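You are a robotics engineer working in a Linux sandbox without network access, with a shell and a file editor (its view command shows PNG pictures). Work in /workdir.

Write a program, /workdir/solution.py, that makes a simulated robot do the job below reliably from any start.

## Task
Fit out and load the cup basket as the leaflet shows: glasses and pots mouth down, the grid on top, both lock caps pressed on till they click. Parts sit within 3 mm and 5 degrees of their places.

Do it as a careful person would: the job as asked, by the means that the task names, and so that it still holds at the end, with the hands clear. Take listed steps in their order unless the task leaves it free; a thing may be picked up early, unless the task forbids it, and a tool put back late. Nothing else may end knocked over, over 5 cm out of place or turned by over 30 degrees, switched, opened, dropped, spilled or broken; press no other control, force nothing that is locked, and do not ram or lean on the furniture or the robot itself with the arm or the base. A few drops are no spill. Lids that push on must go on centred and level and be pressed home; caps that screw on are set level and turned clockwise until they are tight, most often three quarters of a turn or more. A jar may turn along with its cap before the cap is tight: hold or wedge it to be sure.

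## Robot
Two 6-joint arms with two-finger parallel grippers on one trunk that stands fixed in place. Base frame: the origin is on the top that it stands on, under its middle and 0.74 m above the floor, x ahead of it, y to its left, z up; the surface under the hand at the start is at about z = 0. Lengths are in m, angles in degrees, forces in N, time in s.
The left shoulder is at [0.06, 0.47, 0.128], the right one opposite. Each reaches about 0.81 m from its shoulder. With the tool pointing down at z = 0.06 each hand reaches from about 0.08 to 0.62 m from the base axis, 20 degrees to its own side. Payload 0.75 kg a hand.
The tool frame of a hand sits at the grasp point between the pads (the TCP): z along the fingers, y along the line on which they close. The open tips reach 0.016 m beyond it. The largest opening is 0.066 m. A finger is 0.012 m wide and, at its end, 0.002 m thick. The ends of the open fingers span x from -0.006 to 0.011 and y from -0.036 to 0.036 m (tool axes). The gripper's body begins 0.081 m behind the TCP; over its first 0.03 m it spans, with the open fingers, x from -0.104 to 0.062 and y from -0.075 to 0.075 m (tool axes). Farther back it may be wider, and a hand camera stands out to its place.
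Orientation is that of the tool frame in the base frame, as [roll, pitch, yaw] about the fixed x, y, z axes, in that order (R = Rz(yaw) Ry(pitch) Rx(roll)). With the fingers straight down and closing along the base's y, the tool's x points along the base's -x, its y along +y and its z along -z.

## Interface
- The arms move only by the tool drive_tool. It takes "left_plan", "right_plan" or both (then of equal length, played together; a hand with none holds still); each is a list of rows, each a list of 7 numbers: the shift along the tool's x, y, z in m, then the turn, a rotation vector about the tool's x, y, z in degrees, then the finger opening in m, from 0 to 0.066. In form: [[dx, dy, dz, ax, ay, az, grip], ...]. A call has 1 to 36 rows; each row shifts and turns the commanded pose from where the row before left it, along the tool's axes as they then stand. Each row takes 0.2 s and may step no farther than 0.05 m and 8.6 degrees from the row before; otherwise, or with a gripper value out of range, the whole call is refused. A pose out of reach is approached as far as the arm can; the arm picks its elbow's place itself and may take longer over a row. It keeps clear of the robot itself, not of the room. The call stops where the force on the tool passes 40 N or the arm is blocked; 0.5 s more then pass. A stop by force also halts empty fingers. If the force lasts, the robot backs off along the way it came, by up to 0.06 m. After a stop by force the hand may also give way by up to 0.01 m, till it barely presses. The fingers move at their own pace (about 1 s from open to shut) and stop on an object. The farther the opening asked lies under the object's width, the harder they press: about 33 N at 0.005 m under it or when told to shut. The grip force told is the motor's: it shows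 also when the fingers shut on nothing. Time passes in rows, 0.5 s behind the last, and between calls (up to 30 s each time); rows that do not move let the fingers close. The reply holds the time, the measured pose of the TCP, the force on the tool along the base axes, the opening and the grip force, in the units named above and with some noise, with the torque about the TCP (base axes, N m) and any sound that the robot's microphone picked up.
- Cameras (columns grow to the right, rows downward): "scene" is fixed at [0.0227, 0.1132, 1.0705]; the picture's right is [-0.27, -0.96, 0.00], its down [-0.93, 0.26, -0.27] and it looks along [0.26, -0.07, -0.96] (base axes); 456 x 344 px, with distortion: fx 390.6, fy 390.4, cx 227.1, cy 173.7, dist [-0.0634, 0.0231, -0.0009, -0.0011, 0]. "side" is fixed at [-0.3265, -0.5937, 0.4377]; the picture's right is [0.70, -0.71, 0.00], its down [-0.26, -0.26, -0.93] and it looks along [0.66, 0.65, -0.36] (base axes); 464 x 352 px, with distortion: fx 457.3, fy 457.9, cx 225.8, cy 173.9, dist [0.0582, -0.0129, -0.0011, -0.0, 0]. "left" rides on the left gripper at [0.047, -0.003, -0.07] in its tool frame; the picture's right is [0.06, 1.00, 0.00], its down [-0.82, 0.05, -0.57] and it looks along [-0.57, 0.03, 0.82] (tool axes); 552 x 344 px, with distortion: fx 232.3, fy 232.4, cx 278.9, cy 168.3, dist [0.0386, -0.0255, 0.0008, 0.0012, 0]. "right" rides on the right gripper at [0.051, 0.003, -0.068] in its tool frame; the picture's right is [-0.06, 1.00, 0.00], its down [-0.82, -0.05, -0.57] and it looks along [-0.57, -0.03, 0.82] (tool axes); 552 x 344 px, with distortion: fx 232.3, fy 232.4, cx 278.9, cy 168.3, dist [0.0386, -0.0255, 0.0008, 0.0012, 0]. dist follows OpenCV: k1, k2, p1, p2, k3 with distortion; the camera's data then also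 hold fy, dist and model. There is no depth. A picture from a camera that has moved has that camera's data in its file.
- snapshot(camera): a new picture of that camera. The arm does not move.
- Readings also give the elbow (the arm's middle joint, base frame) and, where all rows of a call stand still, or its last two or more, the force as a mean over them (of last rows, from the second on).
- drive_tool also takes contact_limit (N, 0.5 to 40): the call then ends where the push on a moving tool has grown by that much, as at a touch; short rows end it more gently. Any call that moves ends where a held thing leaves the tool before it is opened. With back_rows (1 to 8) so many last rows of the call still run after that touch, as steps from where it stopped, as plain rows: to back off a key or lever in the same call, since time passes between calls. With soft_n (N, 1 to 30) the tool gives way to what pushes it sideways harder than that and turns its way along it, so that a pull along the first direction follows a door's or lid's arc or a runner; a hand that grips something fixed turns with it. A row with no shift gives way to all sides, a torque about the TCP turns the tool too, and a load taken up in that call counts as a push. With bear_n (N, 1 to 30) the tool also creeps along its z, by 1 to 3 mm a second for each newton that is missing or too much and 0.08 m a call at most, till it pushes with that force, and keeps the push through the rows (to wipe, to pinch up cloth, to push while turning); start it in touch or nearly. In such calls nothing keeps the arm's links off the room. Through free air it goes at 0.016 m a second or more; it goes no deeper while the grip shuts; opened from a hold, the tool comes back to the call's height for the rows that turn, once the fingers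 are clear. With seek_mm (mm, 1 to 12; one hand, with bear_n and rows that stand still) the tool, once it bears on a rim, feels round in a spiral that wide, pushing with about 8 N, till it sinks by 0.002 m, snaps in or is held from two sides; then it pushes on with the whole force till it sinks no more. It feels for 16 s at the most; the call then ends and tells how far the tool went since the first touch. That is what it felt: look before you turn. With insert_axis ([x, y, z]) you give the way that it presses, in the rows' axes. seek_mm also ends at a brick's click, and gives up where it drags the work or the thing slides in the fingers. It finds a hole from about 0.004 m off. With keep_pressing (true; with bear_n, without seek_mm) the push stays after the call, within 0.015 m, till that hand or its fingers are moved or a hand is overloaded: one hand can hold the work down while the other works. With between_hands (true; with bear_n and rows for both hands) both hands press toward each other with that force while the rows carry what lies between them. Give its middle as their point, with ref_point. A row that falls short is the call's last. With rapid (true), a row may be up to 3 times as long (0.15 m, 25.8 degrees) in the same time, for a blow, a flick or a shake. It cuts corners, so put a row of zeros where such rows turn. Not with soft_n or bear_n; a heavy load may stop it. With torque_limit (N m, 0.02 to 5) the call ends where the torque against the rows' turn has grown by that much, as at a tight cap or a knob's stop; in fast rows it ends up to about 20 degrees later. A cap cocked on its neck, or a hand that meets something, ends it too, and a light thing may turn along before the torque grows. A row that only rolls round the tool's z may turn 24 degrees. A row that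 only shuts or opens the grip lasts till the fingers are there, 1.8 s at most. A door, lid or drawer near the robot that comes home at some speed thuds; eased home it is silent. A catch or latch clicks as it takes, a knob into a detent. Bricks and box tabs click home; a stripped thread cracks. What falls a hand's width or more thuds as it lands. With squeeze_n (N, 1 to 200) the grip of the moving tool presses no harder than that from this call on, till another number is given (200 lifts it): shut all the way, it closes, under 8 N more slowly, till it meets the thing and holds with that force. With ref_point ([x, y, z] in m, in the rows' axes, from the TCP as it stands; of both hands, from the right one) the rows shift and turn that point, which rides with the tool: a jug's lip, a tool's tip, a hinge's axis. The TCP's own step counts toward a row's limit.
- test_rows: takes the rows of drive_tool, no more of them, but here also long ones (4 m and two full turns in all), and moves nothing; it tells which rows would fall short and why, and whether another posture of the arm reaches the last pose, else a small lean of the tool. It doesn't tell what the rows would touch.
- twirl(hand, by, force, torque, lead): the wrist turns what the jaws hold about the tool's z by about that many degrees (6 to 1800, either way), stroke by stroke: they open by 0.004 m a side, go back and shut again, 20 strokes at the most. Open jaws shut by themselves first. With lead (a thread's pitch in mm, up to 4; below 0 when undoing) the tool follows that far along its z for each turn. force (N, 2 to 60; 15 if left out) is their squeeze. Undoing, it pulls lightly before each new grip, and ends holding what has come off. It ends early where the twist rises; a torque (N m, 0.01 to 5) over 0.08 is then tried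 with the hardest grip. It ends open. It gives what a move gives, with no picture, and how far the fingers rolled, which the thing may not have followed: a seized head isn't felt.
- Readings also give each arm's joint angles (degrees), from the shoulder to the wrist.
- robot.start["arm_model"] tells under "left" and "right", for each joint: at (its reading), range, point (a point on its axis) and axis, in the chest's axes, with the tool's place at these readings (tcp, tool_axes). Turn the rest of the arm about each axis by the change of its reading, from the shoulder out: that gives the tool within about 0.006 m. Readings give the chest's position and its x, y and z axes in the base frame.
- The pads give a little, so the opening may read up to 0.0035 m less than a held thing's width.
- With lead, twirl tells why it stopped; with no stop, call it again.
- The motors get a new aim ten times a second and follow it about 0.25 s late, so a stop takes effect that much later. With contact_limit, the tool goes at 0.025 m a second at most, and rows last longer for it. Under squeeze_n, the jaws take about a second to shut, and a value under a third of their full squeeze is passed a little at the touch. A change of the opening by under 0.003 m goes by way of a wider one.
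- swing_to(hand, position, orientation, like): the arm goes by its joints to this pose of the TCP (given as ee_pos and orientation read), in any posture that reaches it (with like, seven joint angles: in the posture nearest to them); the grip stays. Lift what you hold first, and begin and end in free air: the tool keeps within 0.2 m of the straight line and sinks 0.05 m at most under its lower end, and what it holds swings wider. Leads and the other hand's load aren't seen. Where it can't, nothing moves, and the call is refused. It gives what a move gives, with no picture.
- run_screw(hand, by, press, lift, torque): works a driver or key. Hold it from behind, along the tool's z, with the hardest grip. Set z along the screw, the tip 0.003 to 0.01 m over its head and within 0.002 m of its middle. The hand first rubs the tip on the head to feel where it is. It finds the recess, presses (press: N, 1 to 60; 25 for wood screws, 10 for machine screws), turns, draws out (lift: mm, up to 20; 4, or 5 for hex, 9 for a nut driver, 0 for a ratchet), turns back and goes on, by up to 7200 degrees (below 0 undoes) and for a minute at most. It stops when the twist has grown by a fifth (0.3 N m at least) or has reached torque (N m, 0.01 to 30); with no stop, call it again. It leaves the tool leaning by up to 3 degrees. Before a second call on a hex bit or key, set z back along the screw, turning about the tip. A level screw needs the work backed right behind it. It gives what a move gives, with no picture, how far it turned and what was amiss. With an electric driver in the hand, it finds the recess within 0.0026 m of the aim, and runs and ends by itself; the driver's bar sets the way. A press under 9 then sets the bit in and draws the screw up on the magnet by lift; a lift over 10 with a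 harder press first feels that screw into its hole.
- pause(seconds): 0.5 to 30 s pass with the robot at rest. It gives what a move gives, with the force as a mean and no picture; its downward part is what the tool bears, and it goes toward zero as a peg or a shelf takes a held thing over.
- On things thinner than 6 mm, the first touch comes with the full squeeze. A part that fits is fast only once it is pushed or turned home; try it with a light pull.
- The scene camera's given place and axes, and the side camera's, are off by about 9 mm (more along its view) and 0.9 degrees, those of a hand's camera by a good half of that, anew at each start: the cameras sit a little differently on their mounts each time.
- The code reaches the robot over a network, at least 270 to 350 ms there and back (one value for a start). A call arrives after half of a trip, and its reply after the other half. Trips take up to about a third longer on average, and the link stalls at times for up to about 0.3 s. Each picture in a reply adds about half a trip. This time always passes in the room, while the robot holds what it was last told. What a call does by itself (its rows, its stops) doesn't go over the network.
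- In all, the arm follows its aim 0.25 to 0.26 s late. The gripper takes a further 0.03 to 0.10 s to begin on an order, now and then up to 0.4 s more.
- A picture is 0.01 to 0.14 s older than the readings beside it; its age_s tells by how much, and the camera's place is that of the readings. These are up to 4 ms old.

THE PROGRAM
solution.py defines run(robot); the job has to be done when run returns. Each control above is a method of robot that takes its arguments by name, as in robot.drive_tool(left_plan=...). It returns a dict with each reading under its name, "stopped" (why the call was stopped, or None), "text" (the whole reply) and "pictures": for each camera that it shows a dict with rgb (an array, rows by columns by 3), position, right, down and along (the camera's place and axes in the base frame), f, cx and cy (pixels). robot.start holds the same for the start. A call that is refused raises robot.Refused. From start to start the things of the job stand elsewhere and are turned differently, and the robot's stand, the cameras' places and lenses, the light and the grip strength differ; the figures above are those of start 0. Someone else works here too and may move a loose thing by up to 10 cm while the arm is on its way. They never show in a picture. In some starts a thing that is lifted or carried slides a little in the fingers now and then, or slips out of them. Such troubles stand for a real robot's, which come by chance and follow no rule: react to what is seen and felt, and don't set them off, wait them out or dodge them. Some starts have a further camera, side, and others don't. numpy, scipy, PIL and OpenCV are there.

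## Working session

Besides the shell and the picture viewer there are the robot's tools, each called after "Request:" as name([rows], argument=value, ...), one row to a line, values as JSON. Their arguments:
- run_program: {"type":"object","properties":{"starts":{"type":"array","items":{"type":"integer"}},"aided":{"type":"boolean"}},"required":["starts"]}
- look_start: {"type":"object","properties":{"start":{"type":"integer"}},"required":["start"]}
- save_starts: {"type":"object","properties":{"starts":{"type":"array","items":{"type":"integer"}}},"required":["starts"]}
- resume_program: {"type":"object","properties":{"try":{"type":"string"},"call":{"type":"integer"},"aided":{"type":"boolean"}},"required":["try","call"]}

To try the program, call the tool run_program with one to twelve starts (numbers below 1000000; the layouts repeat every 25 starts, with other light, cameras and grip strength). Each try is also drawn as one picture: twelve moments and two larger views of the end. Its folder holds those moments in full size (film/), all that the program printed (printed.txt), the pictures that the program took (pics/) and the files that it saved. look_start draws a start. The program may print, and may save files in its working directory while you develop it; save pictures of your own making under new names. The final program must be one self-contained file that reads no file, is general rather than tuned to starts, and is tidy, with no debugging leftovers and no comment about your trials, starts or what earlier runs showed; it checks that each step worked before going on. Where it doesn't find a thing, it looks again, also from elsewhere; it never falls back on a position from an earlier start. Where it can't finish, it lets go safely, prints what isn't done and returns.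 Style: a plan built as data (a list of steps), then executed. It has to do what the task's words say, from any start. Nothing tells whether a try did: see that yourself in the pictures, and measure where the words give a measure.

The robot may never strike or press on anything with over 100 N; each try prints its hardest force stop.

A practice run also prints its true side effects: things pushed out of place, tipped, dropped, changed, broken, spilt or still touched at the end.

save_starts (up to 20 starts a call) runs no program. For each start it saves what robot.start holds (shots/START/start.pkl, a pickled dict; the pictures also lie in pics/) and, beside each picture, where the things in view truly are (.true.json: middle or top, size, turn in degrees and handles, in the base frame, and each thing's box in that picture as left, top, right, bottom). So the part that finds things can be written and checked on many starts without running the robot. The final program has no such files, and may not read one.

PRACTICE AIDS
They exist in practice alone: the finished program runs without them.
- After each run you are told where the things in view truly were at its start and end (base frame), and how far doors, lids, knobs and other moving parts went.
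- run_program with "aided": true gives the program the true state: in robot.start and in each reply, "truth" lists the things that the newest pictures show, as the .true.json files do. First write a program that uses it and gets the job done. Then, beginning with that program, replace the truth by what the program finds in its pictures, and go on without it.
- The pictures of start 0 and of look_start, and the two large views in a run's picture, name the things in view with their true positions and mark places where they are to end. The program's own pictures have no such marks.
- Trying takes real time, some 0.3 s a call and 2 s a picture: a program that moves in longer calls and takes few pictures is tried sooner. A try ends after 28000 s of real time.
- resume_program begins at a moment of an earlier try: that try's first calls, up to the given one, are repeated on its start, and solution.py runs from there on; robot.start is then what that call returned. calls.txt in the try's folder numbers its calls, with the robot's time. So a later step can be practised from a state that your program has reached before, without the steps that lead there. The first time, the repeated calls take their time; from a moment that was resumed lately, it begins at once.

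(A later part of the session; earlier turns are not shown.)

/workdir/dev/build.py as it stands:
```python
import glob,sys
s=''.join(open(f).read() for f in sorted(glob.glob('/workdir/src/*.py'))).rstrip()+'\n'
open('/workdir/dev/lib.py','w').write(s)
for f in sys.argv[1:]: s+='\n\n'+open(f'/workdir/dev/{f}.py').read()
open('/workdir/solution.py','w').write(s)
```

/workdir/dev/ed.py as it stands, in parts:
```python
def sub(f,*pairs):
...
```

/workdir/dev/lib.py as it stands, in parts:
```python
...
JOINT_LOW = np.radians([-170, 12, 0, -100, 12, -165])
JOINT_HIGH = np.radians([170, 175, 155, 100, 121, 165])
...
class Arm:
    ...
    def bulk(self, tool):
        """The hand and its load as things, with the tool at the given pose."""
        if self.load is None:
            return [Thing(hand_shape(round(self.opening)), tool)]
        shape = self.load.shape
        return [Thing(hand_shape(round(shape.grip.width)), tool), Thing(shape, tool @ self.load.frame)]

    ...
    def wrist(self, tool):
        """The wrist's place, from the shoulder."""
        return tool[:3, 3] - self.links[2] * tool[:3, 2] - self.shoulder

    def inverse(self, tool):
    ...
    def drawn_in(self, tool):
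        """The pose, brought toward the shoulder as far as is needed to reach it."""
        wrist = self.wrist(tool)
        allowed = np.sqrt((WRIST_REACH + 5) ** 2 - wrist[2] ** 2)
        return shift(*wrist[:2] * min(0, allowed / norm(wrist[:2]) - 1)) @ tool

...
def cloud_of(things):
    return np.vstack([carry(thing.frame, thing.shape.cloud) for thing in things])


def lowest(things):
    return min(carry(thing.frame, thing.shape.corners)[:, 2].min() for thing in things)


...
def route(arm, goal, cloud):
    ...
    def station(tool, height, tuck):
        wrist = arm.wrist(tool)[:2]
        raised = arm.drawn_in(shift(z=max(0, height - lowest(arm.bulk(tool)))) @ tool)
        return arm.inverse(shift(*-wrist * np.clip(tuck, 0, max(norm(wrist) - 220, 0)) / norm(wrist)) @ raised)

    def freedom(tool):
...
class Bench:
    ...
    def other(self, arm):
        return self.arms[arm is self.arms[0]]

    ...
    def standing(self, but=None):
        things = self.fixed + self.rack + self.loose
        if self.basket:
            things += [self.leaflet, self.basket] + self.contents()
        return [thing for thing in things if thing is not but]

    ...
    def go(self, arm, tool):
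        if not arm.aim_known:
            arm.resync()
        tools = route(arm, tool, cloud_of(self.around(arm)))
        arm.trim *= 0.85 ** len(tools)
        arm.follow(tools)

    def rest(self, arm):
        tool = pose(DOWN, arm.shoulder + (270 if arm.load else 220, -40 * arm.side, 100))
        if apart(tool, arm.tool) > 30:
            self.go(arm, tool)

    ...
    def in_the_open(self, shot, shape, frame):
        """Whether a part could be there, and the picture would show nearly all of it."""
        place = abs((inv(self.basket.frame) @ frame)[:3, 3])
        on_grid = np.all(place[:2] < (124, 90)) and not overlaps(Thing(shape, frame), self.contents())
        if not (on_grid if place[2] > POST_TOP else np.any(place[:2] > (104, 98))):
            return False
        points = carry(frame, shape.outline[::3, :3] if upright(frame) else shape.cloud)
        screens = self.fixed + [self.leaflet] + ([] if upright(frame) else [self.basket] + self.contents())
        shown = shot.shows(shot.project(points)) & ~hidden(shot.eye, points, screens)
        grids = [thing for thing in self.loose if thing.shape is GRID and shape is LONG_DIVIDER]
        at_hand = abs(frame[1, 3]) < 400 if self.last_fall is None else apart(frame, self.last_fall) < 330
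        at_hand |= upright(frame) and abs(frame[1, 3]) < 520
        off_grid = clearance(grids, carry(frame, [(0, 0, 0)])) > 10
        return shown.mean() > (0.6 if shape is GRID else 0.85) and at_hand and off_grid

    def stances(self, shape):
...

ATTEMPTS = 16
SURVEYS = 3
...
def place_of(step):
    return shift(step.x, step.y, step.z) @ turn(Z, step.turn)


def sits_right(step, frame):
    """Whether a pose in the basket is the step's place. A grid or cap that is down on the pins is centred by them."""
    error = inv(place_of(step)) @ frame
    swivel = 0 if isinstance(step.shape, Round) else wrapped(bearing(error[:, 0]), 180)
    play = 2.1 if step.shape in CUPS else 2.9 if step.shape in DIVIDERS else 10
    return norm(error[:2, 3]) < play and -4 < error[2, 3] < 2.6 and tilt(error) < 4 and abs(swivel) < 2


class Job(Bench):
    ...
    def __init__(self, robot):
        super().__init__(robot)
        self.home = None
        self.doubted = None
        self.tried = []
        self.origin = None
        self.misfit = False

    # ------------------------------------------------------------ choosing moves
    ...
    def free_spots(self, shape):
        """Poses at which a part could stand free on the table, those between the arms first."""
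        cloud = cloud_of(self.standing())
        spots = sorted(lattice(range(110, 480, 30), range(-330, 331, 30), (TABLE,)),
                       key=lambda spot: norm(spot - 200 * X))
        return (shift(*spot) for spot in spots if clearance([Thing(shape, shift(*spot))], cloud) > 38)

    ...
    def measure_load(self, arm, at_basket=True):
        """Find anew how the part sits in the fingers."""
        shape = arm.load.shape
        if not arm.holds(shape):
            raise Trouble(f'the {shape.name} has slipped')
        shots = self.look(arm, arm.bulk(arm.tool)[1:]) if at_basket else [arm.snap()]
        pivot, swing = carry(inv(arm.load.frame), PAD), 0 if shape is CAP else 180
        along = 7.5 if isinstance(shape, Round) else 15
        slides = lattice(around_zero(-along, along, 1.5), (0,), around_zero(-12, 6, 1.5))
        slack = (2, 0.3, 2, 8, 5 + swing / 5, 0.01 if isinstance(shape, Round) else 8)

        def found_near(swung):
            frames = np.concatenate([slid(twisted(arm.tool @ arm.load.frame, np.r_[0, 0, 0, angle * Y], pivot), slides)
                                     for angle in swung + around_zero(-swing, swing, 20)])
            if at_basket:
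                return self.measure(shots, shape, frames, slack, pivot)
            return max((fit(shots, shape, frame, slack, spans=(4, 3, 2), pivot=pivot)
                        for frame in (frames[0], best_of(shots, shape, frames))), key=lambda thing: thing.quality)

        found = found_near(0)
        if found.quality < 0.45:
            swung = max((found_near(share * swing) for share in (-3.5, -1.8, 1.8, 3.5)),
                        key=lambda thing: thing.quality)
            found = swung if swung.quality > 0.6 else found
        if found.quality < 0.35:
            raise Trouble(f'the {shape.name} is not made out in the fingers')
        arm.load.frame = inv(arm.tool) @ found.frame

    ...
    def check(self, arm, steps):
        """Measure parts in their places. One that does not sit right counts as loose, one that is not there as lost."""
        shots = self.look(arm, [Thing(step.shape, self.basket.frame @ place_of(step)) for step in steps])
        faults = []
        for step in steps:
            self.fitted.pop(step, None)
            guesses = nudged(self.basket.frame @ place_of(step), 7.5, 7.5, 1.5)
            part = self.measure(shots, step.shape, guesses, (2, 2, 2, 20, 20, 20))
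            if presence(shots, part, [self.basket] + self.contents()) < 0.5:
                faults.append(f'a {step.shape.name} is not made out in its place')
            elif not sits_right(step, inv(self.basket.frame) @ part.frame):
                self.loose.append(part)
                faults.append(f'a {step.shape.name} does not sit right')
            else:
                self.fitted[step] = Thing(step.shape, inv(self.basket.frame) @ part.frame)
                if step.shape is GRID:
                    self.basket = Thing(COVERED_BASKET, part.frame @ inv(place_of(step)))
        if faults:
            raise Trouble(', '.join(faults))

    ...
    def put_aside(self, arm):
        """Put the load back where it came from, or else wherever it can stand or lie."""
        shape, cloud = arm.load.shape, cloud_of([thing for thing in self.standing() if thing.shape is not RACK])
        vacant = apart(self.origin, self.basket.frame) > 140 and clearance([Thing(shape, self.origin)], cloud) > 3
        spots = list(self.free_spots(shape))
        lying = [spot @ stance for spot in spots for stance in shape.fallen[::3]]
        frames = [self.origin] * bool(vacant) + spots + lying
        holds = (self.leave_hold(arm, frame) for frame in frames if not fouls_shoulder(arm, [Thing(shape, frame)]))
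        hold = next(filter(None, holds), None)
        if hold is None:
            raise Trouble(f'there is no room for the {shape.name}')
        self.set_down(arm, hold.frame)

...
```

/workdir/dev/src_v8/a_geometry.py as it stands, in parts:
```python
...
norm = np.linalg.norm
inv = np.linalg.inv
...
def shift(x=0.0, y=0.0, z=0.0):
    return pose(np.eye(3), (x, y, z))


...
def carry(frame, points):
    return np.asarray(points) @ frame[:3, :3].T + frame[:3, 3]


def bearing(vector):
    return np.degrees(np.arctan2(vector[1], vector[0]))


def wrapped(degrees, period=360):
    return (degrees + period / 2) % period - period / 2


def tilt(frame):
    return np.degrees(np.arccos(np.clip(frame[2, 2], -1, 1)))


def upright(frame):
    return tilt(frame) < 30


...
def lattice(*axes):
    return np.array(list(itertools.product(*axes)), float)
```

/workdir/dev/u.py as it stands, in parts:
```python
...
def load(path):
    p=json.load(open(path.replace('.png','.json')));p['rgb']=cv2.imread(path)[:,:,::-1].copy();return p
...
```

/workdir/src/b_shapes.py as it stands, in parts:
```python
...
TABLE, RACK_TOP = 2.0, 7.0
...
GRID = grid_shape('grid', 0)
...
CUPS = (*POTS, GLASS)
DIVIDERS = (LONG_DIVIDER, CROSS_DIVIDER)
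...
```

```bash
cd /workdir && cat > /tmp/e1.py <<'EOF'
from ed import sub
sub('g',
'''def sits_right(step, frame):
    """Whether a pose in the basket is the step's place. A grid or cap that is down on the pins is centred by them."""
    error = inv(place_of(step)) @ frame
    swivel = 0 if isinstance(step.shape, Round) else wrapped(bearing(error[:, 0]), 180)
    play = 2.1 if step.shape in CUPS else 2.9 if step.shape in DIVIDERS else 10
    return norm(error[:2, 3]) < play and -4 < error[2, 3] < 2.6 and tilt(error) < 4 and abs(swivel) < 2
''',
'''def sits_right(step, frame, resets):
    """Whether a pose in the basket is the step's place. A grid or cap that is down on the pins is centred by them.

    A cup is held to a margin for the error of measurement, which shrinks each time that the cup has been set anew.
    """
    error = inv(place_of(step)) @ frame
    swivel = 0 if isinstance(step.shape, Round) else wrapped(bearing(error[:, 0]), 180)
    play = min(2.1 + 0.4 * resets, 2.9) if step.shape in CUPS else 2.9 if step.shape in DIVIDERS else 10
    aside = norm(carry(error, 0.75 * step.shape.height * Z if step.shape in CUPS else 0 * Z)[:2])
    return aside < play and -4 < error[2, 3] < 2.6 and tilt(error) < 4 and abs(swivel) < 2
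''',
'''        self.tried = []
        self.origin = None
''',
'''        self.tried = []
        self.rejected = []
        self.origin = None
''',
'''            elif not sits_right(step, inv(self.basket.frame) @ part.frame):
                self.loose.append(part)
''',
'''            elif not sits_right(step, inv(self.basket.frame) @ part.frame, self.rejected.count(step)):
                self.loose.append(part)
                self.rejected.append(step)
''',
'ATTEMPTS = 16', 'ATTEMPTS = 24',
'''        """Poses at which a part could stand free on the table, those between the arms first."""
        cloud = cloud_of(self.standing())
        spots = sorted(lattice(range(110, 480, 30), range(-330, 331, 30), (TABLE,)),
                       key=lambda spot: norm(spot - 200 * X))
''',
'''        """Poses at which a part could stand free on the table; first those between the arms and not used before."""
        cloud = cloud_of(self.standing())
        spots = sorted(lattice(range(110, 480, 30), range(-330, 331, 30), (TABLE,)),
                       key=lambda spot: norm(spot - 200 * X) + 60 * sum(norm(spot - old) < 50 for old in self.stops))
''',
'''        self.rejected = []
''',
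'''        self.rejected = []
        self.stops = []
''',
'''        shape = arm.load.shape
        self.rest(self.other(arm))
        self.go(arm, shift(z=50) @ frame @ inv(arm.load.frame))
''',
'''        shape = arm.load.shape
        self.stops.append(np.r_[frame[:2, 3], TABLE])
        self.rest(self.other(arm))
        self.go(arm, shift(z=50) @ frame @ inv(arm.load.frame))
''',
'''        frames = [self.origin] * bool(vacant) + spots + lying
''',
'''        frames = [self.origin] * bool(vacant and upright(self.origin)) + spots + lying
''')
sub('e',
'''        wrist = arm.wrist(tool)[:2]
        raised = arm.drawn_in(shift(z=max(0, height - lowest(arm.bulk(tool)))) @ tool)
        return arm.inverse(shift(*-wrist * np.clip(tuck, 0, max(norm(wrist) - 220, 0)) / norm(wrist)) @ raised)
''',
'''        wrist, own = arm.wrist(tool)[:2], arm.inverse(tool)
        raised = arm.drawn_in(shift(z=max(0, height - lowest(arm.bulk(tool)))) @ tool)
        joints = arm.inverse(shift(*-wrist * np.clip(tuck, 0, max(norm(wrist) - 220, 0)) / norm(wrist)) @ raised)
        return np.clip(np.unwrap([own, joints], axis=0)[1], np.minimum(JOINT_LOW, own), np.maximum(JOINT_HIGH, own))
''')
sub('f',
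'''        return shown.mean() > (0.6 if shape is GRID else 0.85) and at_hand and off_grid
''',
'''        return shown.mean() > (0.6 if shape is GRID else 0.85) and frame[0, 3] > -40 and at_hand and off_grid
''')
EOF
./py /tmp/e1.py && cat src/a_geometry.py src/b_shapes.py
```

```text
"""Fit out and load the cup basket as its leaflet shows.

Every part has an edge model that is fitted to the pictures. The arms first calibrate
themselves on the basket. Each step of PLAN then finds a part, picks it up, measures how it
sits in the fingers, sets it in its place and checks it there.

Lengths are in mm. A pose is a 4 x 4 matrix; a twist is a shift (mm) and a turn (mrad).
"""
import contextlib
import copy
import functools
import itertools
from collections import namedtuple

import cv2
import numpy as np
from scipy.optimize import least_squares
from scipy.spatial.transform import Rotation

cv2.setNumThreads(1)


class Trouble(Exception):
    """Something did not go as planned; the step has to be looked at anew."""


# ---------------------------------------------------------------- poses

norm = np.linalg.norm
inv = np.linalg.inv
X, Y, Z = np.eye(3)


def pose(rotation, position=(0, 0, 0)):
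    result = np.eye(4)
    result[:3, :3] = rotation
    result[:3, 3] = position
    return result


def shift(x=0.0, y=0.0, z=0.0):
    return pose(np.eye(3), (x, y, z))


def spin(vector):
    """The rotation matrix of a rotation vector in radians."""
    return cv2.Rodrigues(np.asarray(vector, float))[0]


def turn(axis, degrees):
    return pose(spin(axis * np.radians(degrees)))


def from_twist(twist):
    return pose(spin(twist[3:] / 1000), twist[:3])


def to_twist(frame):
    return np.r_[frame[:3, 3], 1000 * Rotation.from_matrix(frame[:3, :3]).as_rotvec()]


def carry(frame, points):
    return np.asarray(points) @ frame[:3, :3].T + frame[:3, 3]


def bearing(vector):
    return np.degrees(np.arctan2(vector[1], vector[0]))


def wrapped(degrees, period=360):
    return (degrees + period / 2) % period - period / 2


def tilt(frame):
    return np.degrees(np.arccos(np.clip(frame[2, 2], -1, 1)))


def upright(frame):
    return tilt(frame) < 30


def apart(first, second):
    """How far two poses lie apart, seen from above."""
    return norm(first[:2, 3] - second[:2, 3])


def levelled(frame, z):
    return shift(frame[0, 3], frame[1, 3], z) @ turn(Z, bearing(frame[:, 0]))


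def swivelled(frame, degrees):
    """The pose turned about the vertical through its own origin."""
    return pose(spin(Z * np.radians(degrees)) @ frame[:3, :3], frame[:3, 3])


def lattice(*axes):
    return np.array(list(itertools.product(*axes)), float)


# ---------------------------------------------------------------- shapes
# An edge table has a row per point: place, tangent, and the way out of the body.

TABLE, RACK_TOP = 2.0, 7.0
FLOOR, RIM, POST_TOP, PIN_TOP, PIN_X, GRID_PLATE = 5.0, 41.6, 73.5, 92.0, 113.0, 6.0


def line(start, end, outward, spacing):
    start, end = np.array(start, float), np.array(end, float)
    length = norm(end - start)
    count = max(1, round(length / spacing))
    points = start + (np.arange(count)[:, None] + 0.5) / count * (end - start)
    return np.c_[points, np.tile(np.r_[(end - start) / length, outward], (count, 1))]


def border(corners, z, spacing, hole=False):
    """The edges of a level face whose corners run anticlockwise."""
    corners = [np.array([x, y, z]) for x, y in corners]
    return np.vstack([line(a, b, np.cross(b - a, -Z if hole else Z) / norm(b - a), spacing)
                      for a, b in zip(corners, corners[1:] + corners[:1])])


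def oblong(half_x, half_y, x=0.0, y=0.0):
    return [(x + i * half_x, y + j * half_y) for i, j in ((1, 1), (-1, 1), (-1, -1), (1, -1))]


def ring(radius, z, count, x=0.0, hole=False):
    angles = np.arange(count) * 2 * np.pi / count
    radial = np.c_[np.cos(angles), np.sin(angles), np.zeros(count)]
    return np.c_[radius * radial + (x, 0, z), np.cross(Z, radial), -radial if hole else radial]


def mesh(columns, rows, length, width, half_x, half_y, z):
    centres = lattice(((np.arange(columns) + 0.5) / columns - 0.5) * length,
                      ((np.arange(rows) + 0.5) / rows - 0.5) * width)
    return np.vstack([border(oblong(half_x, half_y, x, y), z, 20, hole=True) for x, y in centres])


def mirrored(boxes, axis):
    """The boxes (low corner, high corner) together with their mirror images."""
    boxes = np.array(boxes, float)
    return np.sort(np.concatenate([boxes, boxes * (1 - 2 * axis)]), axis=1)


# How a part is handled: the places for the pads, its width there, the opening to come with, how
# high over its place it may first touch, and how far off (x, y) it may be at that height.
Grip = namedtuple('Grip', 'points width opening entry play')


class Shape:
    """A kind of thing, with its origin under its middle.

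    `outline` is its edge table as seen from above, `boxes` are the room it takes up, `turns` are
    the turns about its axis that leave it the same, `fallen` are the poses in which it may rest
    after a fall, and `rim` is the shape without its holes.
    """
    turns = (0, 180)
    fallen = []

    def __init__(self, name, boxes, colour=None, outline=None, grip=None):
        self.name, self.colour, self.outline, self.grip = name, colour, outline, grip
        self.boxes = np.array(boxes, float)
        self.height = self.boxes[:, 1, 2].max()
        spacing = 12 if self.height < 100 else 25
        self.cloud = np.vstack([
            lattice(*[np.linspace(a, b, 1 + int(np.ceil((b - a - 4) / spacing))) for a, b in zip(*box)])
            for box in self.boxes])
        self.corners = np.vstack([lattice(*box.T) for box in self.boxes])
        self.radius = norm(self.cloud[:, :2], axis=1).max()
        self.rim = self

    def edges(self, eye):
        """The edges that show from a point given in the shape's frame."""
        return self.outline

    def width_at(self, point):
        return self.grip.width


class Divider(Shape):
    """An upright plate with a grip tab and two half slots, open upward or downward."""

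    def __init__(self, name, colour, half, slot, slots_up):
        def notch(z, way):
            return [(slot + way * x, z + way * depth)
                    for x, depth in ((-4.6, 0), (-2.6, 3), (-2.6, 16), (2.6, 16), (2.6, 3), (4.6, 0))]

        corners = [(half, 0), (half, 32)]
        corners = (corners + notch(32, -1) if slots_up else notch(0, 1) + corners) + [(18, 32), (14, 46)]
        corners += [(-x, z) for x, z in reversed(corners)]
        self.profile = border(corners, 0, 3.5)[:, [0, 2, 1, 3, 5, 4, 6, 8, 7]]
        top = np.vstack([border(oblong((half - 18) / 2, 2, side * (half + 18) / 2), 32, 4) for side in (1, -1)])
        super().__init__(name, [((-half, -2, 0), (half, 2, 32)), ((-16, -2, 32), (16, 2, 46))],
                         colour, top, grip=Grip([(0, 0, 34)], 4, 20, 37, (0.6, 1.5)))

    def edges(self, eye):
        """A face seen at a grazing angle shows no colour, so it counts as turned away."""
        found = []
        for face in (Y, -Y):
            rows = self.profile + np.r_[2 * face, 0, 0, 0, face]
            sight = eye - rows[:, :3]
            facing = sight @ face > 0.2 * norm(sight, axis=1)
            found.append(rows[facing != ((sight * self.profile[:, 6:]).sum(1) > 0)])
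        return np.vstack(found)


class Perforated(Shape):
    """A thing with a mesh of holes that lie `pitch` apart."""

    def __init__(self, name, boxes, colour, outline, holes, pitch, thickness, grip):
        super().__init__(name, boxes, colour, outline, grip)
        self.pitch, self.thickness, self.holes = pitch, thickness, []
        self.rim = copy.copy(self)
        self.holes = holes

    def edges(self, eye):
        """Where a side faces the eye, its lower edge bounds the colour."""
        rows = np.vstack([self.outline, *self.holes])
        rows[((eye - rows[:, :3]) * rows[:, 6:]).sum(1) > 0, 2] -= self.thickness
        return rows


class Round(Shape):
    """A body with a profile of (radius, height) pairs.

    The outer `fade` mm of its sides show no colour. At the ring `crease`, its top stands out from its side.
    A `bore` of that radius shows dark in its underside.
    """
    turns = tuple(range(0, 360, 15))

    def __init__(self, name, colour, profile, fade, grip, crease=None, bore=None):
        self.profile, self.fade, self.crease, self.bore = profile, fade, crease, bore
        foot, head, height = profile[0][0], profile[1][0], profile[-1][1]
        half = (foot + head) / 2
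        super().__init__(name, [((-half, -half, 0), (half, half, height))], colour, ring(*profile[-2], 48), grip)
        self.cloud = np.vstack([ring(r, z, 16)[:, :3] for r, z in np.linspace((foot, 0), (head, height), 4)])
        self.radius = foot
        taper = np.arctan2(foot - head, profile[1][1])
        lying = shift(-height / 2, 0, foot * np.cos(taper)) @ turn(Y, 90 + np.degrees(taper))
        self.fallen = [turn(Z, degrees) @ lying for degrees in self.turns]
        if height < 2 * foot:
            self.fallen.append(shift(z=height) @ turn(Y, 180))

    def width_at(self, point):
        radii, heights = zip(*self.profile)
        return 2 * np.interp(point[2], heights, radii) + 0.5

    def edges(self, eye):
        found, facing_below = [], eye[2] < 0
        for (foot, low), (head, high) in zip(self.profile, self.profile[1:]):
            slope = (foot - head) / (high - low)
            rows = ring(foot, low, 48)
            facing = ((eye - rows[:, :3]) * (rows[:, 6:] + slope * Z)).sum(1) > 0
            rows[:, 8] = slope if low else -1
            found.append(rows[facing != facing_below])
            facing_below = facing
            cosine = (foot - slope * (eye[2] - low)) / max(norm(eye[:2]), 1e-6)
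            for side in (1, -1) if abs(cosine) < 0.7 and not low else ():
                radial = spin(Z * (np.arctan2(eye[1], eye[0]) + side * np.arccos(cosine)))[:, 0]
                ends = (foot - self.fade) * radial, (head - self.fade) * radial + high * Z
                found.append(line(*ends, radial, foot / 6))
        if self.crease:
            rows = ring(*self.crease, 48)
            found.append(rows[((eye - rows[:, :3]) * rows[:, 6:]).sum(1) > 0])
        if self.bore and eye[2] < -0.35 * norm(eye):
            found.append(ring(self.bore, 0, 32, hole=True))
        top = ring(*self.profile[-1], 48)
        top[:, 8] = 1
        return np.vstack(found + [top[facing_below != (eye[2] > self.height)]])


def finger_shape(opening):
    """The outlines of the fingers as the hand's camera sees them, in the tool frame."""
    strokes = (((-2.4, 0.25, 13), (-21.6, 5.62, -40), -Y), ((9.05, 3.03, 13), (18, 22.94, -32), X),
               ((6.1, -0.05, 15.65), (-0.9, -0.09, 15.56), -Y))
    one = np.vstack([line(a, b, outward, 2) for a, b, outward in strokes])
    one[:, 1] += opening / 2
    return Shape('fingers', [((0, 0, 900), (4, 4, 904))], 'dark', np.vstack([one, one * np.tile((1, -1, 1), 3)]))


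@functools.lru_cache(maxsize=None)
def hand_shape(opening):
    """The room that a hand takes up, in the tool frame."""
    finger = np.array([((-4, 0, 8), (11, 5, 16)), ((-7, 0, 0), (12, 9, 8)), ((-12, 1, -15), (15, 15, 0)),
                       ((-27, 3, -81), (28, 26, -15))]) + Y * opening / 2
    body = [((30, -18, -111), (62, 18, -64)), ((-45, -75, -150), (45, 75, -81)),
            ((-110, -32, -170), (0, 32, -81)), ((-40, -45, -240), (40, 45, -150))]
    return Shape('hand', np.concatenate([mirrored(finger, Y), body]))


def grid_shape(name, z, under=()):
    """The grid with its underside at that height, on top of some boxes."""
    top = z + GRID_PLATE
    boxes = [((-x, -y, z), (x, y, top)) for x, y in ((102, 88), (113, 58), (124, 28))]
    corners = [(124, -25), (124, 25), (102, 88), (-102, 88), (-124, 25), (-124, -25), (-102, -88), (102, -88)]
    holes = [mesh(14, 12, 188, 160, 4.47, 4.47, top)] + [ring(4.6, top, 16, x, True) for x in (PIN_X, -PIN_X)]
    return Perforated(name, [*boxes, ((-30, -7, z), (30, 7, z + 33)), *under], 'blue', border(corners, top, 4),
                      holes, (188 / 14, 160 / 12), GRID_PLATE, Grip([(0, 0, z + 17)], 14, 36, 19, (1, 1)))


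BASKET = Perforated(
    'basket',
    np.concatenate([mirrored([((-104, 94, 0), (104, 98, RIM))], Y),
                    mirrored([((100, -98, 0), (104, 98, RIM)), ((103, -22, 0), (122, 22, POST_TOP)),
                              ((PIN_X - 4, -4, POST_TOP), (PIN_X + 4, 4, PIN_TOP))], X)]),
    'pale',
    np.vstack([border(oblong(104, 98), RIM, 5), border(oblong(100, 94), RIM, 5, hole=True)]
              + [border(oblong(9.5, 22, x), POST_TOP, 4) for x in (112.5, -112.5)]),
    [mesh(18, 16, 200, 188, 3.3, 3.6, FLOOR)], (200 / 18, 188 / 16), 0,
    Grip([(PIN_X, 0, 58)], 44, 62, 10, (2, 2)))
GRID = grid_shape('grid', 0)
COVERED_BASKET = grid_shape('covered basket', POST_TOP, BASKET.boxes)
LONG_DIVIDER = Divider('long divider', 'blue', 99, 34, slots_up=True)
CROSS_DIVIDER = Divider('cross divider', 'yellow', 93, 32, slots_up=False)
CREAM_POT = Round('cream pot', 'grey', ((24, 0), (18.9, 54.5), (17.8, 57), (15.3, 58.1)), 0.1,
                  Grip([(0, 0, 43), (0, 0, 47)], 40.5, 58, 46, (1, 1)), crease=(18.65, 56.4), bore=22)
SAUCE_POT = Round('sauce pot', 'grey', ((24, 0), (19, 53.2), (18.2, 55.2), (16.2, 56)), 0.35,
                  Grip([(0, 0, 43), (0, 0, 47)], 40.5, 58, 46, (1, 1)), crease=(18.9, 54.3), bore=22)
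GLASS = Round('shot glass', 'green', ((24.1, 0), (17.15, 60.1), (16.75, 61.1), (15.75, 61.5)), 0.35,
              Grip([(0, 0, 46), (0, 0, 52)], 38.5, 58, 46, (1, 1)), crease=(17.25, 59.8))
CAP = Round('lock cap', 'red', ((10.9, 0), (10.9, 11.7), (9.1, 17.9)), 0.0,
            Grip([(0, 0, 11)], 21.5, 40, 13, (0.7, 0.7)), bore=3.7)
LEAFLET = Shape('leaflet', [((-10, -218, 0), (-6, 218, 330))], 'paper',
                np.vstack([line((0, -210, 0), (0, 210, 0), -Z, 5)]
                          + [line(210 * side, 210 * side + 200 * Z, side, 5) for side in (Y, -Y)]))
LEAFLET_LEAN = 30
RACK = Shape('rack', [((-68, -22, -5), (68, 22, 14))])
MAST = Shape('mast', [((-50, -50, 0), (50, 50, 50)), ((-50, -30, 50), (30, 30, 400))])
ARM_BASE = Shape('arm base', [((-100, -95, 0), (95, 95, 20)), ((-60, -60, 20), (60, 60, 170))])
POTS = (CREAM_POT, SAUCE_POT)
CUPS = (*POTS, GLASS)
DIVIDERS = (LONG_DIVIDER, CROSS_DIVIDER)
STOCK = {GRID: 1, LONG_DIVIDER: 2, CROSS_DIVIDER: 2, GLASS: 3, CREAM_POT: 3, SAUCE_POT: 3, CAP: 2}


class Thing:
    """A shape at a pose. Pictures bore out `support` of its edge points, which is the share `quality`."""

    def __init__(self, shape, frame, quality=1.0, support=0):
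        self.shape, self.frame, self.quality, self.support = shape, frame, quality, support

    @property
    def middle(self):
        return carry(self.frame, self.shape.height / 2 * Z)
```

```bash
cd /workdir && python3 dev/build.py && python3 dev/lint.py && python3 dev/build.py dbg && cat dev/t4.py
```

```text
unused def run
local edges {'eye'}
local width_at {'point'}
undefined set()
2029 lines; >120: 0 >130: 0
_pick = Job.pick; _todo = [CREAM_POT, SAUCE_POT, GLASS, CAP]
def _p(job, move):
    _pick(job, move); a = move.arm; shape = move.thing.shape
    if shape in _todo and upright(move.thing.frame):
        _todo.remove(shape); rng = np.random.default_rng(int(job.home[0] * 100) + len(_todo))
        for k in range(20):
            d = rng.uniform(0, 6.3); T = shift(z=rng.uniform(10, 50) if shape in CUPS else 12) @ pose(spin(np.r_[np.cos(d), np.sin(d), 0] * .85) @ a.tool[:3, :3], a.tool[:3, 3])
            if a.reaches(T) and clearance(a.bulk(T), cloud_of(job.around(a))) > 15 and lowest(a.bulk(T)) > 12: job.go(a, T); break
        a.grip(WIDE); log('DROP', shape.name, a.tool[:3, 3]); raise Trouble('test drop ' + shape.name)
Job.pick = _p
wrap(Bench, 'detect', after=lambda r, s, sh, spot, shapes: s.upset and log('DETECT', [x.n for x in sh], np.array(spot), '; '.join('%s %s %.2f' % (t.shape.name, _xy(t.frame).round(), t.quality) for t in s.loose if not upright(t.frame) or t.shape is CAP), 'missing', [m.name for m in s.missing()]))
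```

Request:
run_program(starts=[126,130], aided=true)

```text
start 126: the program ran to its end; ended at 187 s after 95 calls; force stops 0; side effects: none; picture: runs/042_start126/film.png
truly, at the start (base frame, m): 
truly, at the end (base frame, m): 
187 not sits_right(step, inv(self.basket.frame) @ part.frame, self.rejected.count(step)):
             ~~~~~~~~~~^^^^^^^^^^^^^^^^^^^^^^^^^^^^^^^^^^^^^^^^^^^^^^^^^^^^^^^^^^^^^^^^^^^^^^
  File "solution.py", line 2042, in g
    if after: after(r, *a, **k)
              ~~~~~^^^^^^^^^^^^
TypeError: <lambda>() takes 3 positional arguments but 4 were given

187 end t=187 cpu=36 shots=45

start 130: the program ran to its end; ended at 158 s after 90 calls; force stops 0; side effects: none; picture: runs/042_start130/film.png
truly, at the start (base frame, m): 
truly, at the end (base frame, m): 
158 not sits_right(step, inv(self.basket.frame) @ part.frame, self.rejected.count(step)):
             ~~~~~~~~~~^^^^^^^^^^^^^^^^^^^^^^^^^^^^^^^^^^^^^^^^^^^^^^^^^^^^^^^^^^^^^^^^^^^^^^
  File "solution.py", line 2042, in g
    if after: after(r, *a, **k)
              ~~~~~^^^^^^^^^^^^
TypeError: <lambda>() takes 3 positional arguments but 4 were given

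158 end t=158 cpu=12 shots=44
```

```bash
cd /workdir && grep -n "sits_right" dev/*.py | grep -v lib.py | cut -c1-260; cat dev/build.py
```

```text
dev/dbg.py:50:wrap(globals(), 'sits_right', after=lambda r, st, f: log('  CHECK', st.shape.name, to_twist(inv(place_of(st)) @ f), r))
import glob,sys
s=''.join(open(f).read() for f in sorted(glob.glob('/workdir/src/*.py'))).rstrip()+'\n'
open('/workdir/dev/lib.py','w').write(s)
for f in sys.argv[1:]: s+='\n\n'+open(f'/workdir/dev/{f}.py').read()
open('/workdir/solution.py','w').write(s)
```

```bash
cd /workdir && sed -i "s/after=lambda r, st, f: log('  CHECK', st.shape.name, to_twist(inv(place_of(st)) @ f), r))/after=lambda r, st, f, n: log('  CHECK', st.shape.name, to_twist(inv(place_of(st)) @ f), r))/" dev/dbg.py && sed -i "/wrap(Bench, 'detect'/d" dev/t4.py && cat dev/dbg.py && python3 dev/build.py dbg
```

```text
import os, pickle, time, traceback
np.set_printoptions(precision=1, suppress=True, linewidth=200)
_L = open('log.txt', 'w'); _T = [0]; _SH = []; _FITS = []
def log(*a): print('%4.0f' % _T[0], *a, file=_L, flush=True)
def _xy(T): return np.r_[T[:3, 3], bearing(T[:, 0]), tilt(T)]
def wrap(cls, name, before=None, after=None):
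    f = cls[name] if isinstance(cls, dict) else getattr(cls, name, None)
    if f is None: return
    def g(*a, **k):
        if before: before(*a, **k)
        r = f(*a, **k)
        if after: after(r, *a, **k)
        return r
    if isinstance(cls, dict): cls[name] = g
    else: setattr(cls, name, g)
def _note(r, s, reply):
    _T[0] = reply.get('time', _T[0]); s.force = np.array(reply[s.name + '_force'])
    for l in reply.get('text', '').split('\n'):
        if s.name == 'left' and any(w in l for w in ('sound', 'click', 'thud', 'heard')): log('HEARD', l[:200])
    if reply.get('stopped'): log('STOP', s.name, reply['stopped'], _xy(s.tool), s.force, s.width)
wrap(Arm, 'note', after=_note)
def _shot(r, s, picture, frame=None):
    s.n = len(_SH); _SH.append({k: v for k, v in picture.items() if k != 'rgb'}); os.makedirs('sh', exist_ok=True)
    cv2.imwrite(f'sh/{s.n}.jpg', picture['rgb'][:, :, ::-1], [cv2.IMWRITE_JPEG_QUALITY, 97, cv2.IMWRITE_JPEG_SAMPLING_FACTOR, cv2.IMWRITE_JPEG_SAMPLING_FACTOR_444])
    _SH[-1]['frame'] = s.frame
wrap(Shot, '__init__', after=_shot)
wrap(Arm, 'snap', after=lambda r, s: _SH[r.n].update(arm=s.name, mount=s.mount, width=s.width, joints=s.joints))
def _ser(ts): return [(t.shape.name, t.frame.copy(), t.shape.boxes if t.shape.name == 'hand' else None) for t in ts]
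def _fit(r, sightings, slack, spans):
    who = [f.name for f in traceback.extract_stack()[:-1] if f.name not in ('g', '<listcomp>', '<genexpr>', '<lambda>', 'fit', 'measure', 'refined')][-1]
    nm = lambda s: s.name + '.rim' * (isinstance(s, Perforated) and not s.holes)
    _FITS.append(dict(who=who, t=_T[0], slack=slack, S=[(s.n, s.frame.copy(), _ser(list(s.covers) + list(c)), nm(shape), at(r[0] * 0), at(r[0]), a, b) for (s, shape, at, c), a, b in zip(sightings, r[1], r[2])]))
    if who == 'tumbled_fits': _FITS.pop(); return
    if who not in ('basket_guesses','identify') and not (who == 'track_mesh' and len(spans) == 2):
        log('    fit#%d' % (len(_FITS) - 1), who, ' '.join('%s[%d] %d/%d' % (x[3], x[0], x[6], x[7]) for x in _FITS[-1]['S']), r[0] if slack[0] > .01 else '')
wrap(globals(), 'adjust', after=_fit)
wrap(Trouble, '__init__', before=lambda s, m: log('TROUBLE', m))
wrap(Arm, 'settle', after=lambda r, s, tool, *a, **k: log('   settle', s.name, to_twist(inv(tool) @ s.tool), 'F', s.force))
wrap(Arm, 'grip', after=lambda r, s, o: log('   grip', s.name, o, '%.1f' % s.width, 'F', s.force))
wrap(Bench, 'go', before=lambda s, a, t: log('   go', a.name, t[:3, 3], np.degrees(a.inverse(t)).round()))
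wrap(Bench, 'calibrate', after=lambda r, s: log('CAL', [(1000 * a.offsets).round() for a in s.arms], _xy(s.basket.frame), 'leaflet', _xy(s.leaflet.frame), s.scene_error[:2, 3]))
wrap(Bench, 'survey', after=lambda r, s, *a: log('MAP', '; '.join('%s %s %.2f' % (t.shape.name, _xy(t.frame)[:4].round(), t.quality) for t in s.loose), 'missing', [m.name for m in s.missing()]))
wrap(Job, 'advance', before=lambda s, st: log('STEP', st.shape.name, st[1:], 'cpu %.0f' % time.process_time()))
wrap(Job, 'grasp', before=lambda s, m: log('  pick', m.arm.name, m.thing.shape.name, _xy(m.take.frame), 'lean %.0f' % (180 - tilt(m.take.tool)), 'at', carry(m.take.tool, PAD), 'cost %.1f' % m.cost))
wrap(Arm, 'creep', after=lambda r, s, *t, **k: log('     creep', s.name, to_twist(inv(t[-1] @ s.load.frame) @ s.tool @ s.load.frame) if s.load else to_twist(inv(t[-1]) @ s.tool), 'F', s.force, 'trim', 1000 * s.trim))
wrap(Job, 'slide_basket', before=lambda s, m: (log('SLIDE', (m.leave.frame - m.take.frame)[:2, 3]), print('slide', (m.leave.frame - m.take.frame)[:2, 3].round())))
wrap(Job, 'set_down', before=lambda s, a, f: log('RELAY', a.name, f[:3, 3]))
wrap(Arm, 'follow', after=lambda r, s, tools: len(tools) == 1 and traceback.extract_stack()[-3].name == 'press' and log('   press', to_twist(inv(tools[0]) @ s.tool), 'z %.1f' % s.tool[2, 3], 'F', s.force, 'w %.1f' % s.width))
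wrap(Job, 'miss', after=lambda r, s, a, p: log('  miss', r, 'F', a.force, 'pad', carry(inv(a.load.frame), PAD), 'w %.1f' % a.width))
wrap(globals(), 'sits_right', after=lambda r, st, f, n: log('  CHECK', st.shape.name, to_twist(inv(place_of(st)) @ f), r))
wrap(globals(), 'presence', after=lambda r, s, t, *c: traceback.extract_stack()[-3].name not in ('identify', 'refined') and log('    presence', t.shape.name, '%.2f' % r))
def _tumb(r, shots, shape, others):
    r = max([t for t in r if t.middle[2] > 24 and clearance(others, t.middle[None]) > 8], key=lambda t: t.quality, default=Thing(shape, shift(), 0))
    _FITS.append(dict(who='tumbled', shots=[(s.n, s.frame.copy()) for s in shots], shape=shape.name, others=_ser(others), frame=r.frame, q=r.quality))
    log('TUMBLED #%d' % (len(_FITS) - 1), shape.name, [s.n for s in shots], 'q %.2f' % r.quality, carry(inv(others[0].frame), r.middle), 'tilt %.0f' % tilt(r.frame))
wrap(globals(), 'tumbled_fits', after=_tumb)
_print = print
_ND = []
def print(*a, **k): _print(*a, **k) if k else None if str(a[0]).startswith('Not done') and (_ND.append(1) or len(_ND) > 1) else _print('%.0f' % _T[0], *[str(x)[:100] if i == 0 and str(x).startswith('Trouble') else x for i, x in enumerate(a)])
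_run = run
def run(robot):
    try: _run(robot)
    except Exception: log(traceback.format_exc()); print('' if 'Trouble' in traceback.format_exc()[-200:] else traceback.format_exc()[-350:])
    finally:
        pickle.dump((_SH, _FITS), open('fits.pkl', 'wb')); print('end t=%.0f cpu=%.0f shots=%d' % (_T[0], time.process_time(), len(_SH)))
```

Request:
run_program(starts=[126,130], aided=true)

```text
start 126: the program ran to its end; ended at 1347 s after 728 calls; force stops 0; side effects: none; picture: runs/043_start126/film.png
truly, at the start (base frame, m): 
truly, at the end (base frame, m): cup basket middle [0.315, -0.033, 0.048], turned 73.0 degrees; long divider middle [0.346, -0.042, 0.03], turned -107.0 degrees; cross divider middle [0.305, -0.065, 0.03], turned -17.0 degrees; long divider middle [0.285, -0.023, 0.03], turned -107.0 degrees; cross divider middle [0.326, 0.0, 0.03], turned -17.0 degrees; shot glass middle [0.257, -0.013, 0.038], turned -1.0 degrees; shot glass middle [0.281, 0.052, 0.038], turned 135.0 degrees; shot glass middle [0.234, -0.078, 0.038], turned -158.0 degrees; sauce pot middle [0.34, 0.033, 0.035], turned 98.0 degrees; sauce pot middle [0.318, -0.032, 0.035], turned 48.0 degrees; sauce pot middle [0.294, -0.098, 0.035], turned -114.0 degrees; cream pot middle [0.401, 0.012, 0.036], turned 123.0 degrees; cream pot middle [0.379, -0.052, 0.036], turned 118.0 degrees; cream pot middle [0.356, -0.116, 0.036], turned 107.0 degrees; cover grid middle [0.315, -0.034, 0.091], turned -107.0 degrees; lock cap middle [0.281, -0.141, 0.091], turned 28.0 degrees
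229 slide [ 0. 30.]
464 Trouble: the right arm stopped: stopped in row 9 (right hand): the held thing left the tool; the com
879 Trouble: the right arm stopped: stopped in row 1 (right hand): the held thing left the tool; the com
1097 Trouble: the place of the grid is out of reach.
1104 slide [-65.  -5.]
1142 slide [-28.   8.]
1346 end t=1346 cpu=160 shots=244

start 130: the program ran to its end; ended at 938 s after 564 calls; force stops 0; side effects: none; picture: runs/043_start130/film.png
truly, at the start (base frame, m): 
truly, at the end (base frame, m): cup basket middle [0.298, 0.021, 0.048], turned -92.0 degrees; long divider middle [0.33, 0.02, 0.03], turned 88.0 degrees; cross divider middle [0.298, -0.013, 0.03], turned 178.0 degrees; long divider middle [0.266, 0.022, 0.03], turned 88.0 degrees; cross divider middle [0.3, 0.055, 0.03], turned 178.0 degrees; shot glass middle [0.236, 0.092, 0.038], turned 55.0 degrees; shot glass middle [0.234, 0.024, 0.038], turned 83.0 degrees; shot glass middle [0.232, -0.044, 0.038], turned -2.0 degrees; sauce pot middle [0.3, 0.089, 0.035], turned 58.0 degrees; sauce pot middle [0.296, -0.046, 0.035], turned -97.0 degrees; sauce pot middle [0.298, 0.022, 0.035], turned 97.0 degrees; cream pot middle [0.362, 0.021, 0.036], turned 98.0 degrees; cream pot middle [0.364, 0.088, 0.036], turned 69.0 degrees; cream pot middle [0.36, -0.048, 0.036], turned 126.0 degrees; cover grid middle [0.298, 0.022, 0.091], turned 88.0 degrees; lock cap middle [0.294, -0.092, 0.091], turned 21.0 degrees
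938 end t=938 cpu=52 shots=213
```

```bash
cd /workdir && ls runs/043_start126 runs/043_start126/film; ls dev
```

```text
runs/043_start126:
calls.txt
film
film.png
fits.pkl
log.txt
pics
printed.txt
sh
solution.py

runs/043_start126/film:
00_0s.png
01_36s.png
02_93s.png
03_138s.png
04_197s.png
05_309s.png
06_435s.png
07_681s.png
08_807s.png
09_950s.png
10_1171s.png
11_1347s.png
an_servo.py
bask.pkl
bask.py
build.py
cal.pkl
cal10.py
capcal.py
crop.py
cupcal.py
cupset.py
dbg.py
e1.py
e2.py
e3.py
e4.py
ed.py
ex_head.py
fing.py
fit0.py
g1.py
g2.py
g3.py
g4.py
g5.py
geo0.py
grid.py
kid.py
kid2.pkl
kid2.py
kid3.py
kin0.py
lib.py
lint.py
mounts.pkl
pots.pkl
pots.py
pots2.pkl
pots2.py
pots3.pkl
q1.py
q10.py
q2.py
q3.py
q4.py
q5.py
q6.py
q7.py
q8.py
q9.py
r1.pkl
r1.py
r10.py
r2.py
r3.py
r4.py
r5.py
r6.py
r6_0.pkl
r6_1.pkl
r7.py
r8.py
r9.py
s1.py
s10.pkl
s2.py
s3.py
scan.py
show.py
src_v1
src_v2
src_v3
src_v4
src_v5
src_v6
src_v7
src_v8
st.py
t.py
t1.py
t2.py
t3.py
t4.py
t5.py
t6.py
t7.py
t8.py
t_cal.py
t_det.py
t_mount.py
t_relay.py
t_servo.py
t_v.py
tmp.py
tumb_100_1025.pkl
tumb_100_337.pkl
tumb_100_754.pkl
tumb_100_863.pkl
tumb_101_360.pkl
tumb_101_681.pkl
tumb_101_709.pkl
tumb_101_745.pkl
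tumb_101_768.pkl
tumb_102_318.pkl
tumb_103_322.pkl
tumb_103_615.pkl
tumb_105_304.pkl
tumb_105_622.pkl
tumb_105_833.pkl
tumb_105_939.pkl
tumb_106_310.pkl
tumb_106_591.pkl
u.py
up.pkl
w.py
```

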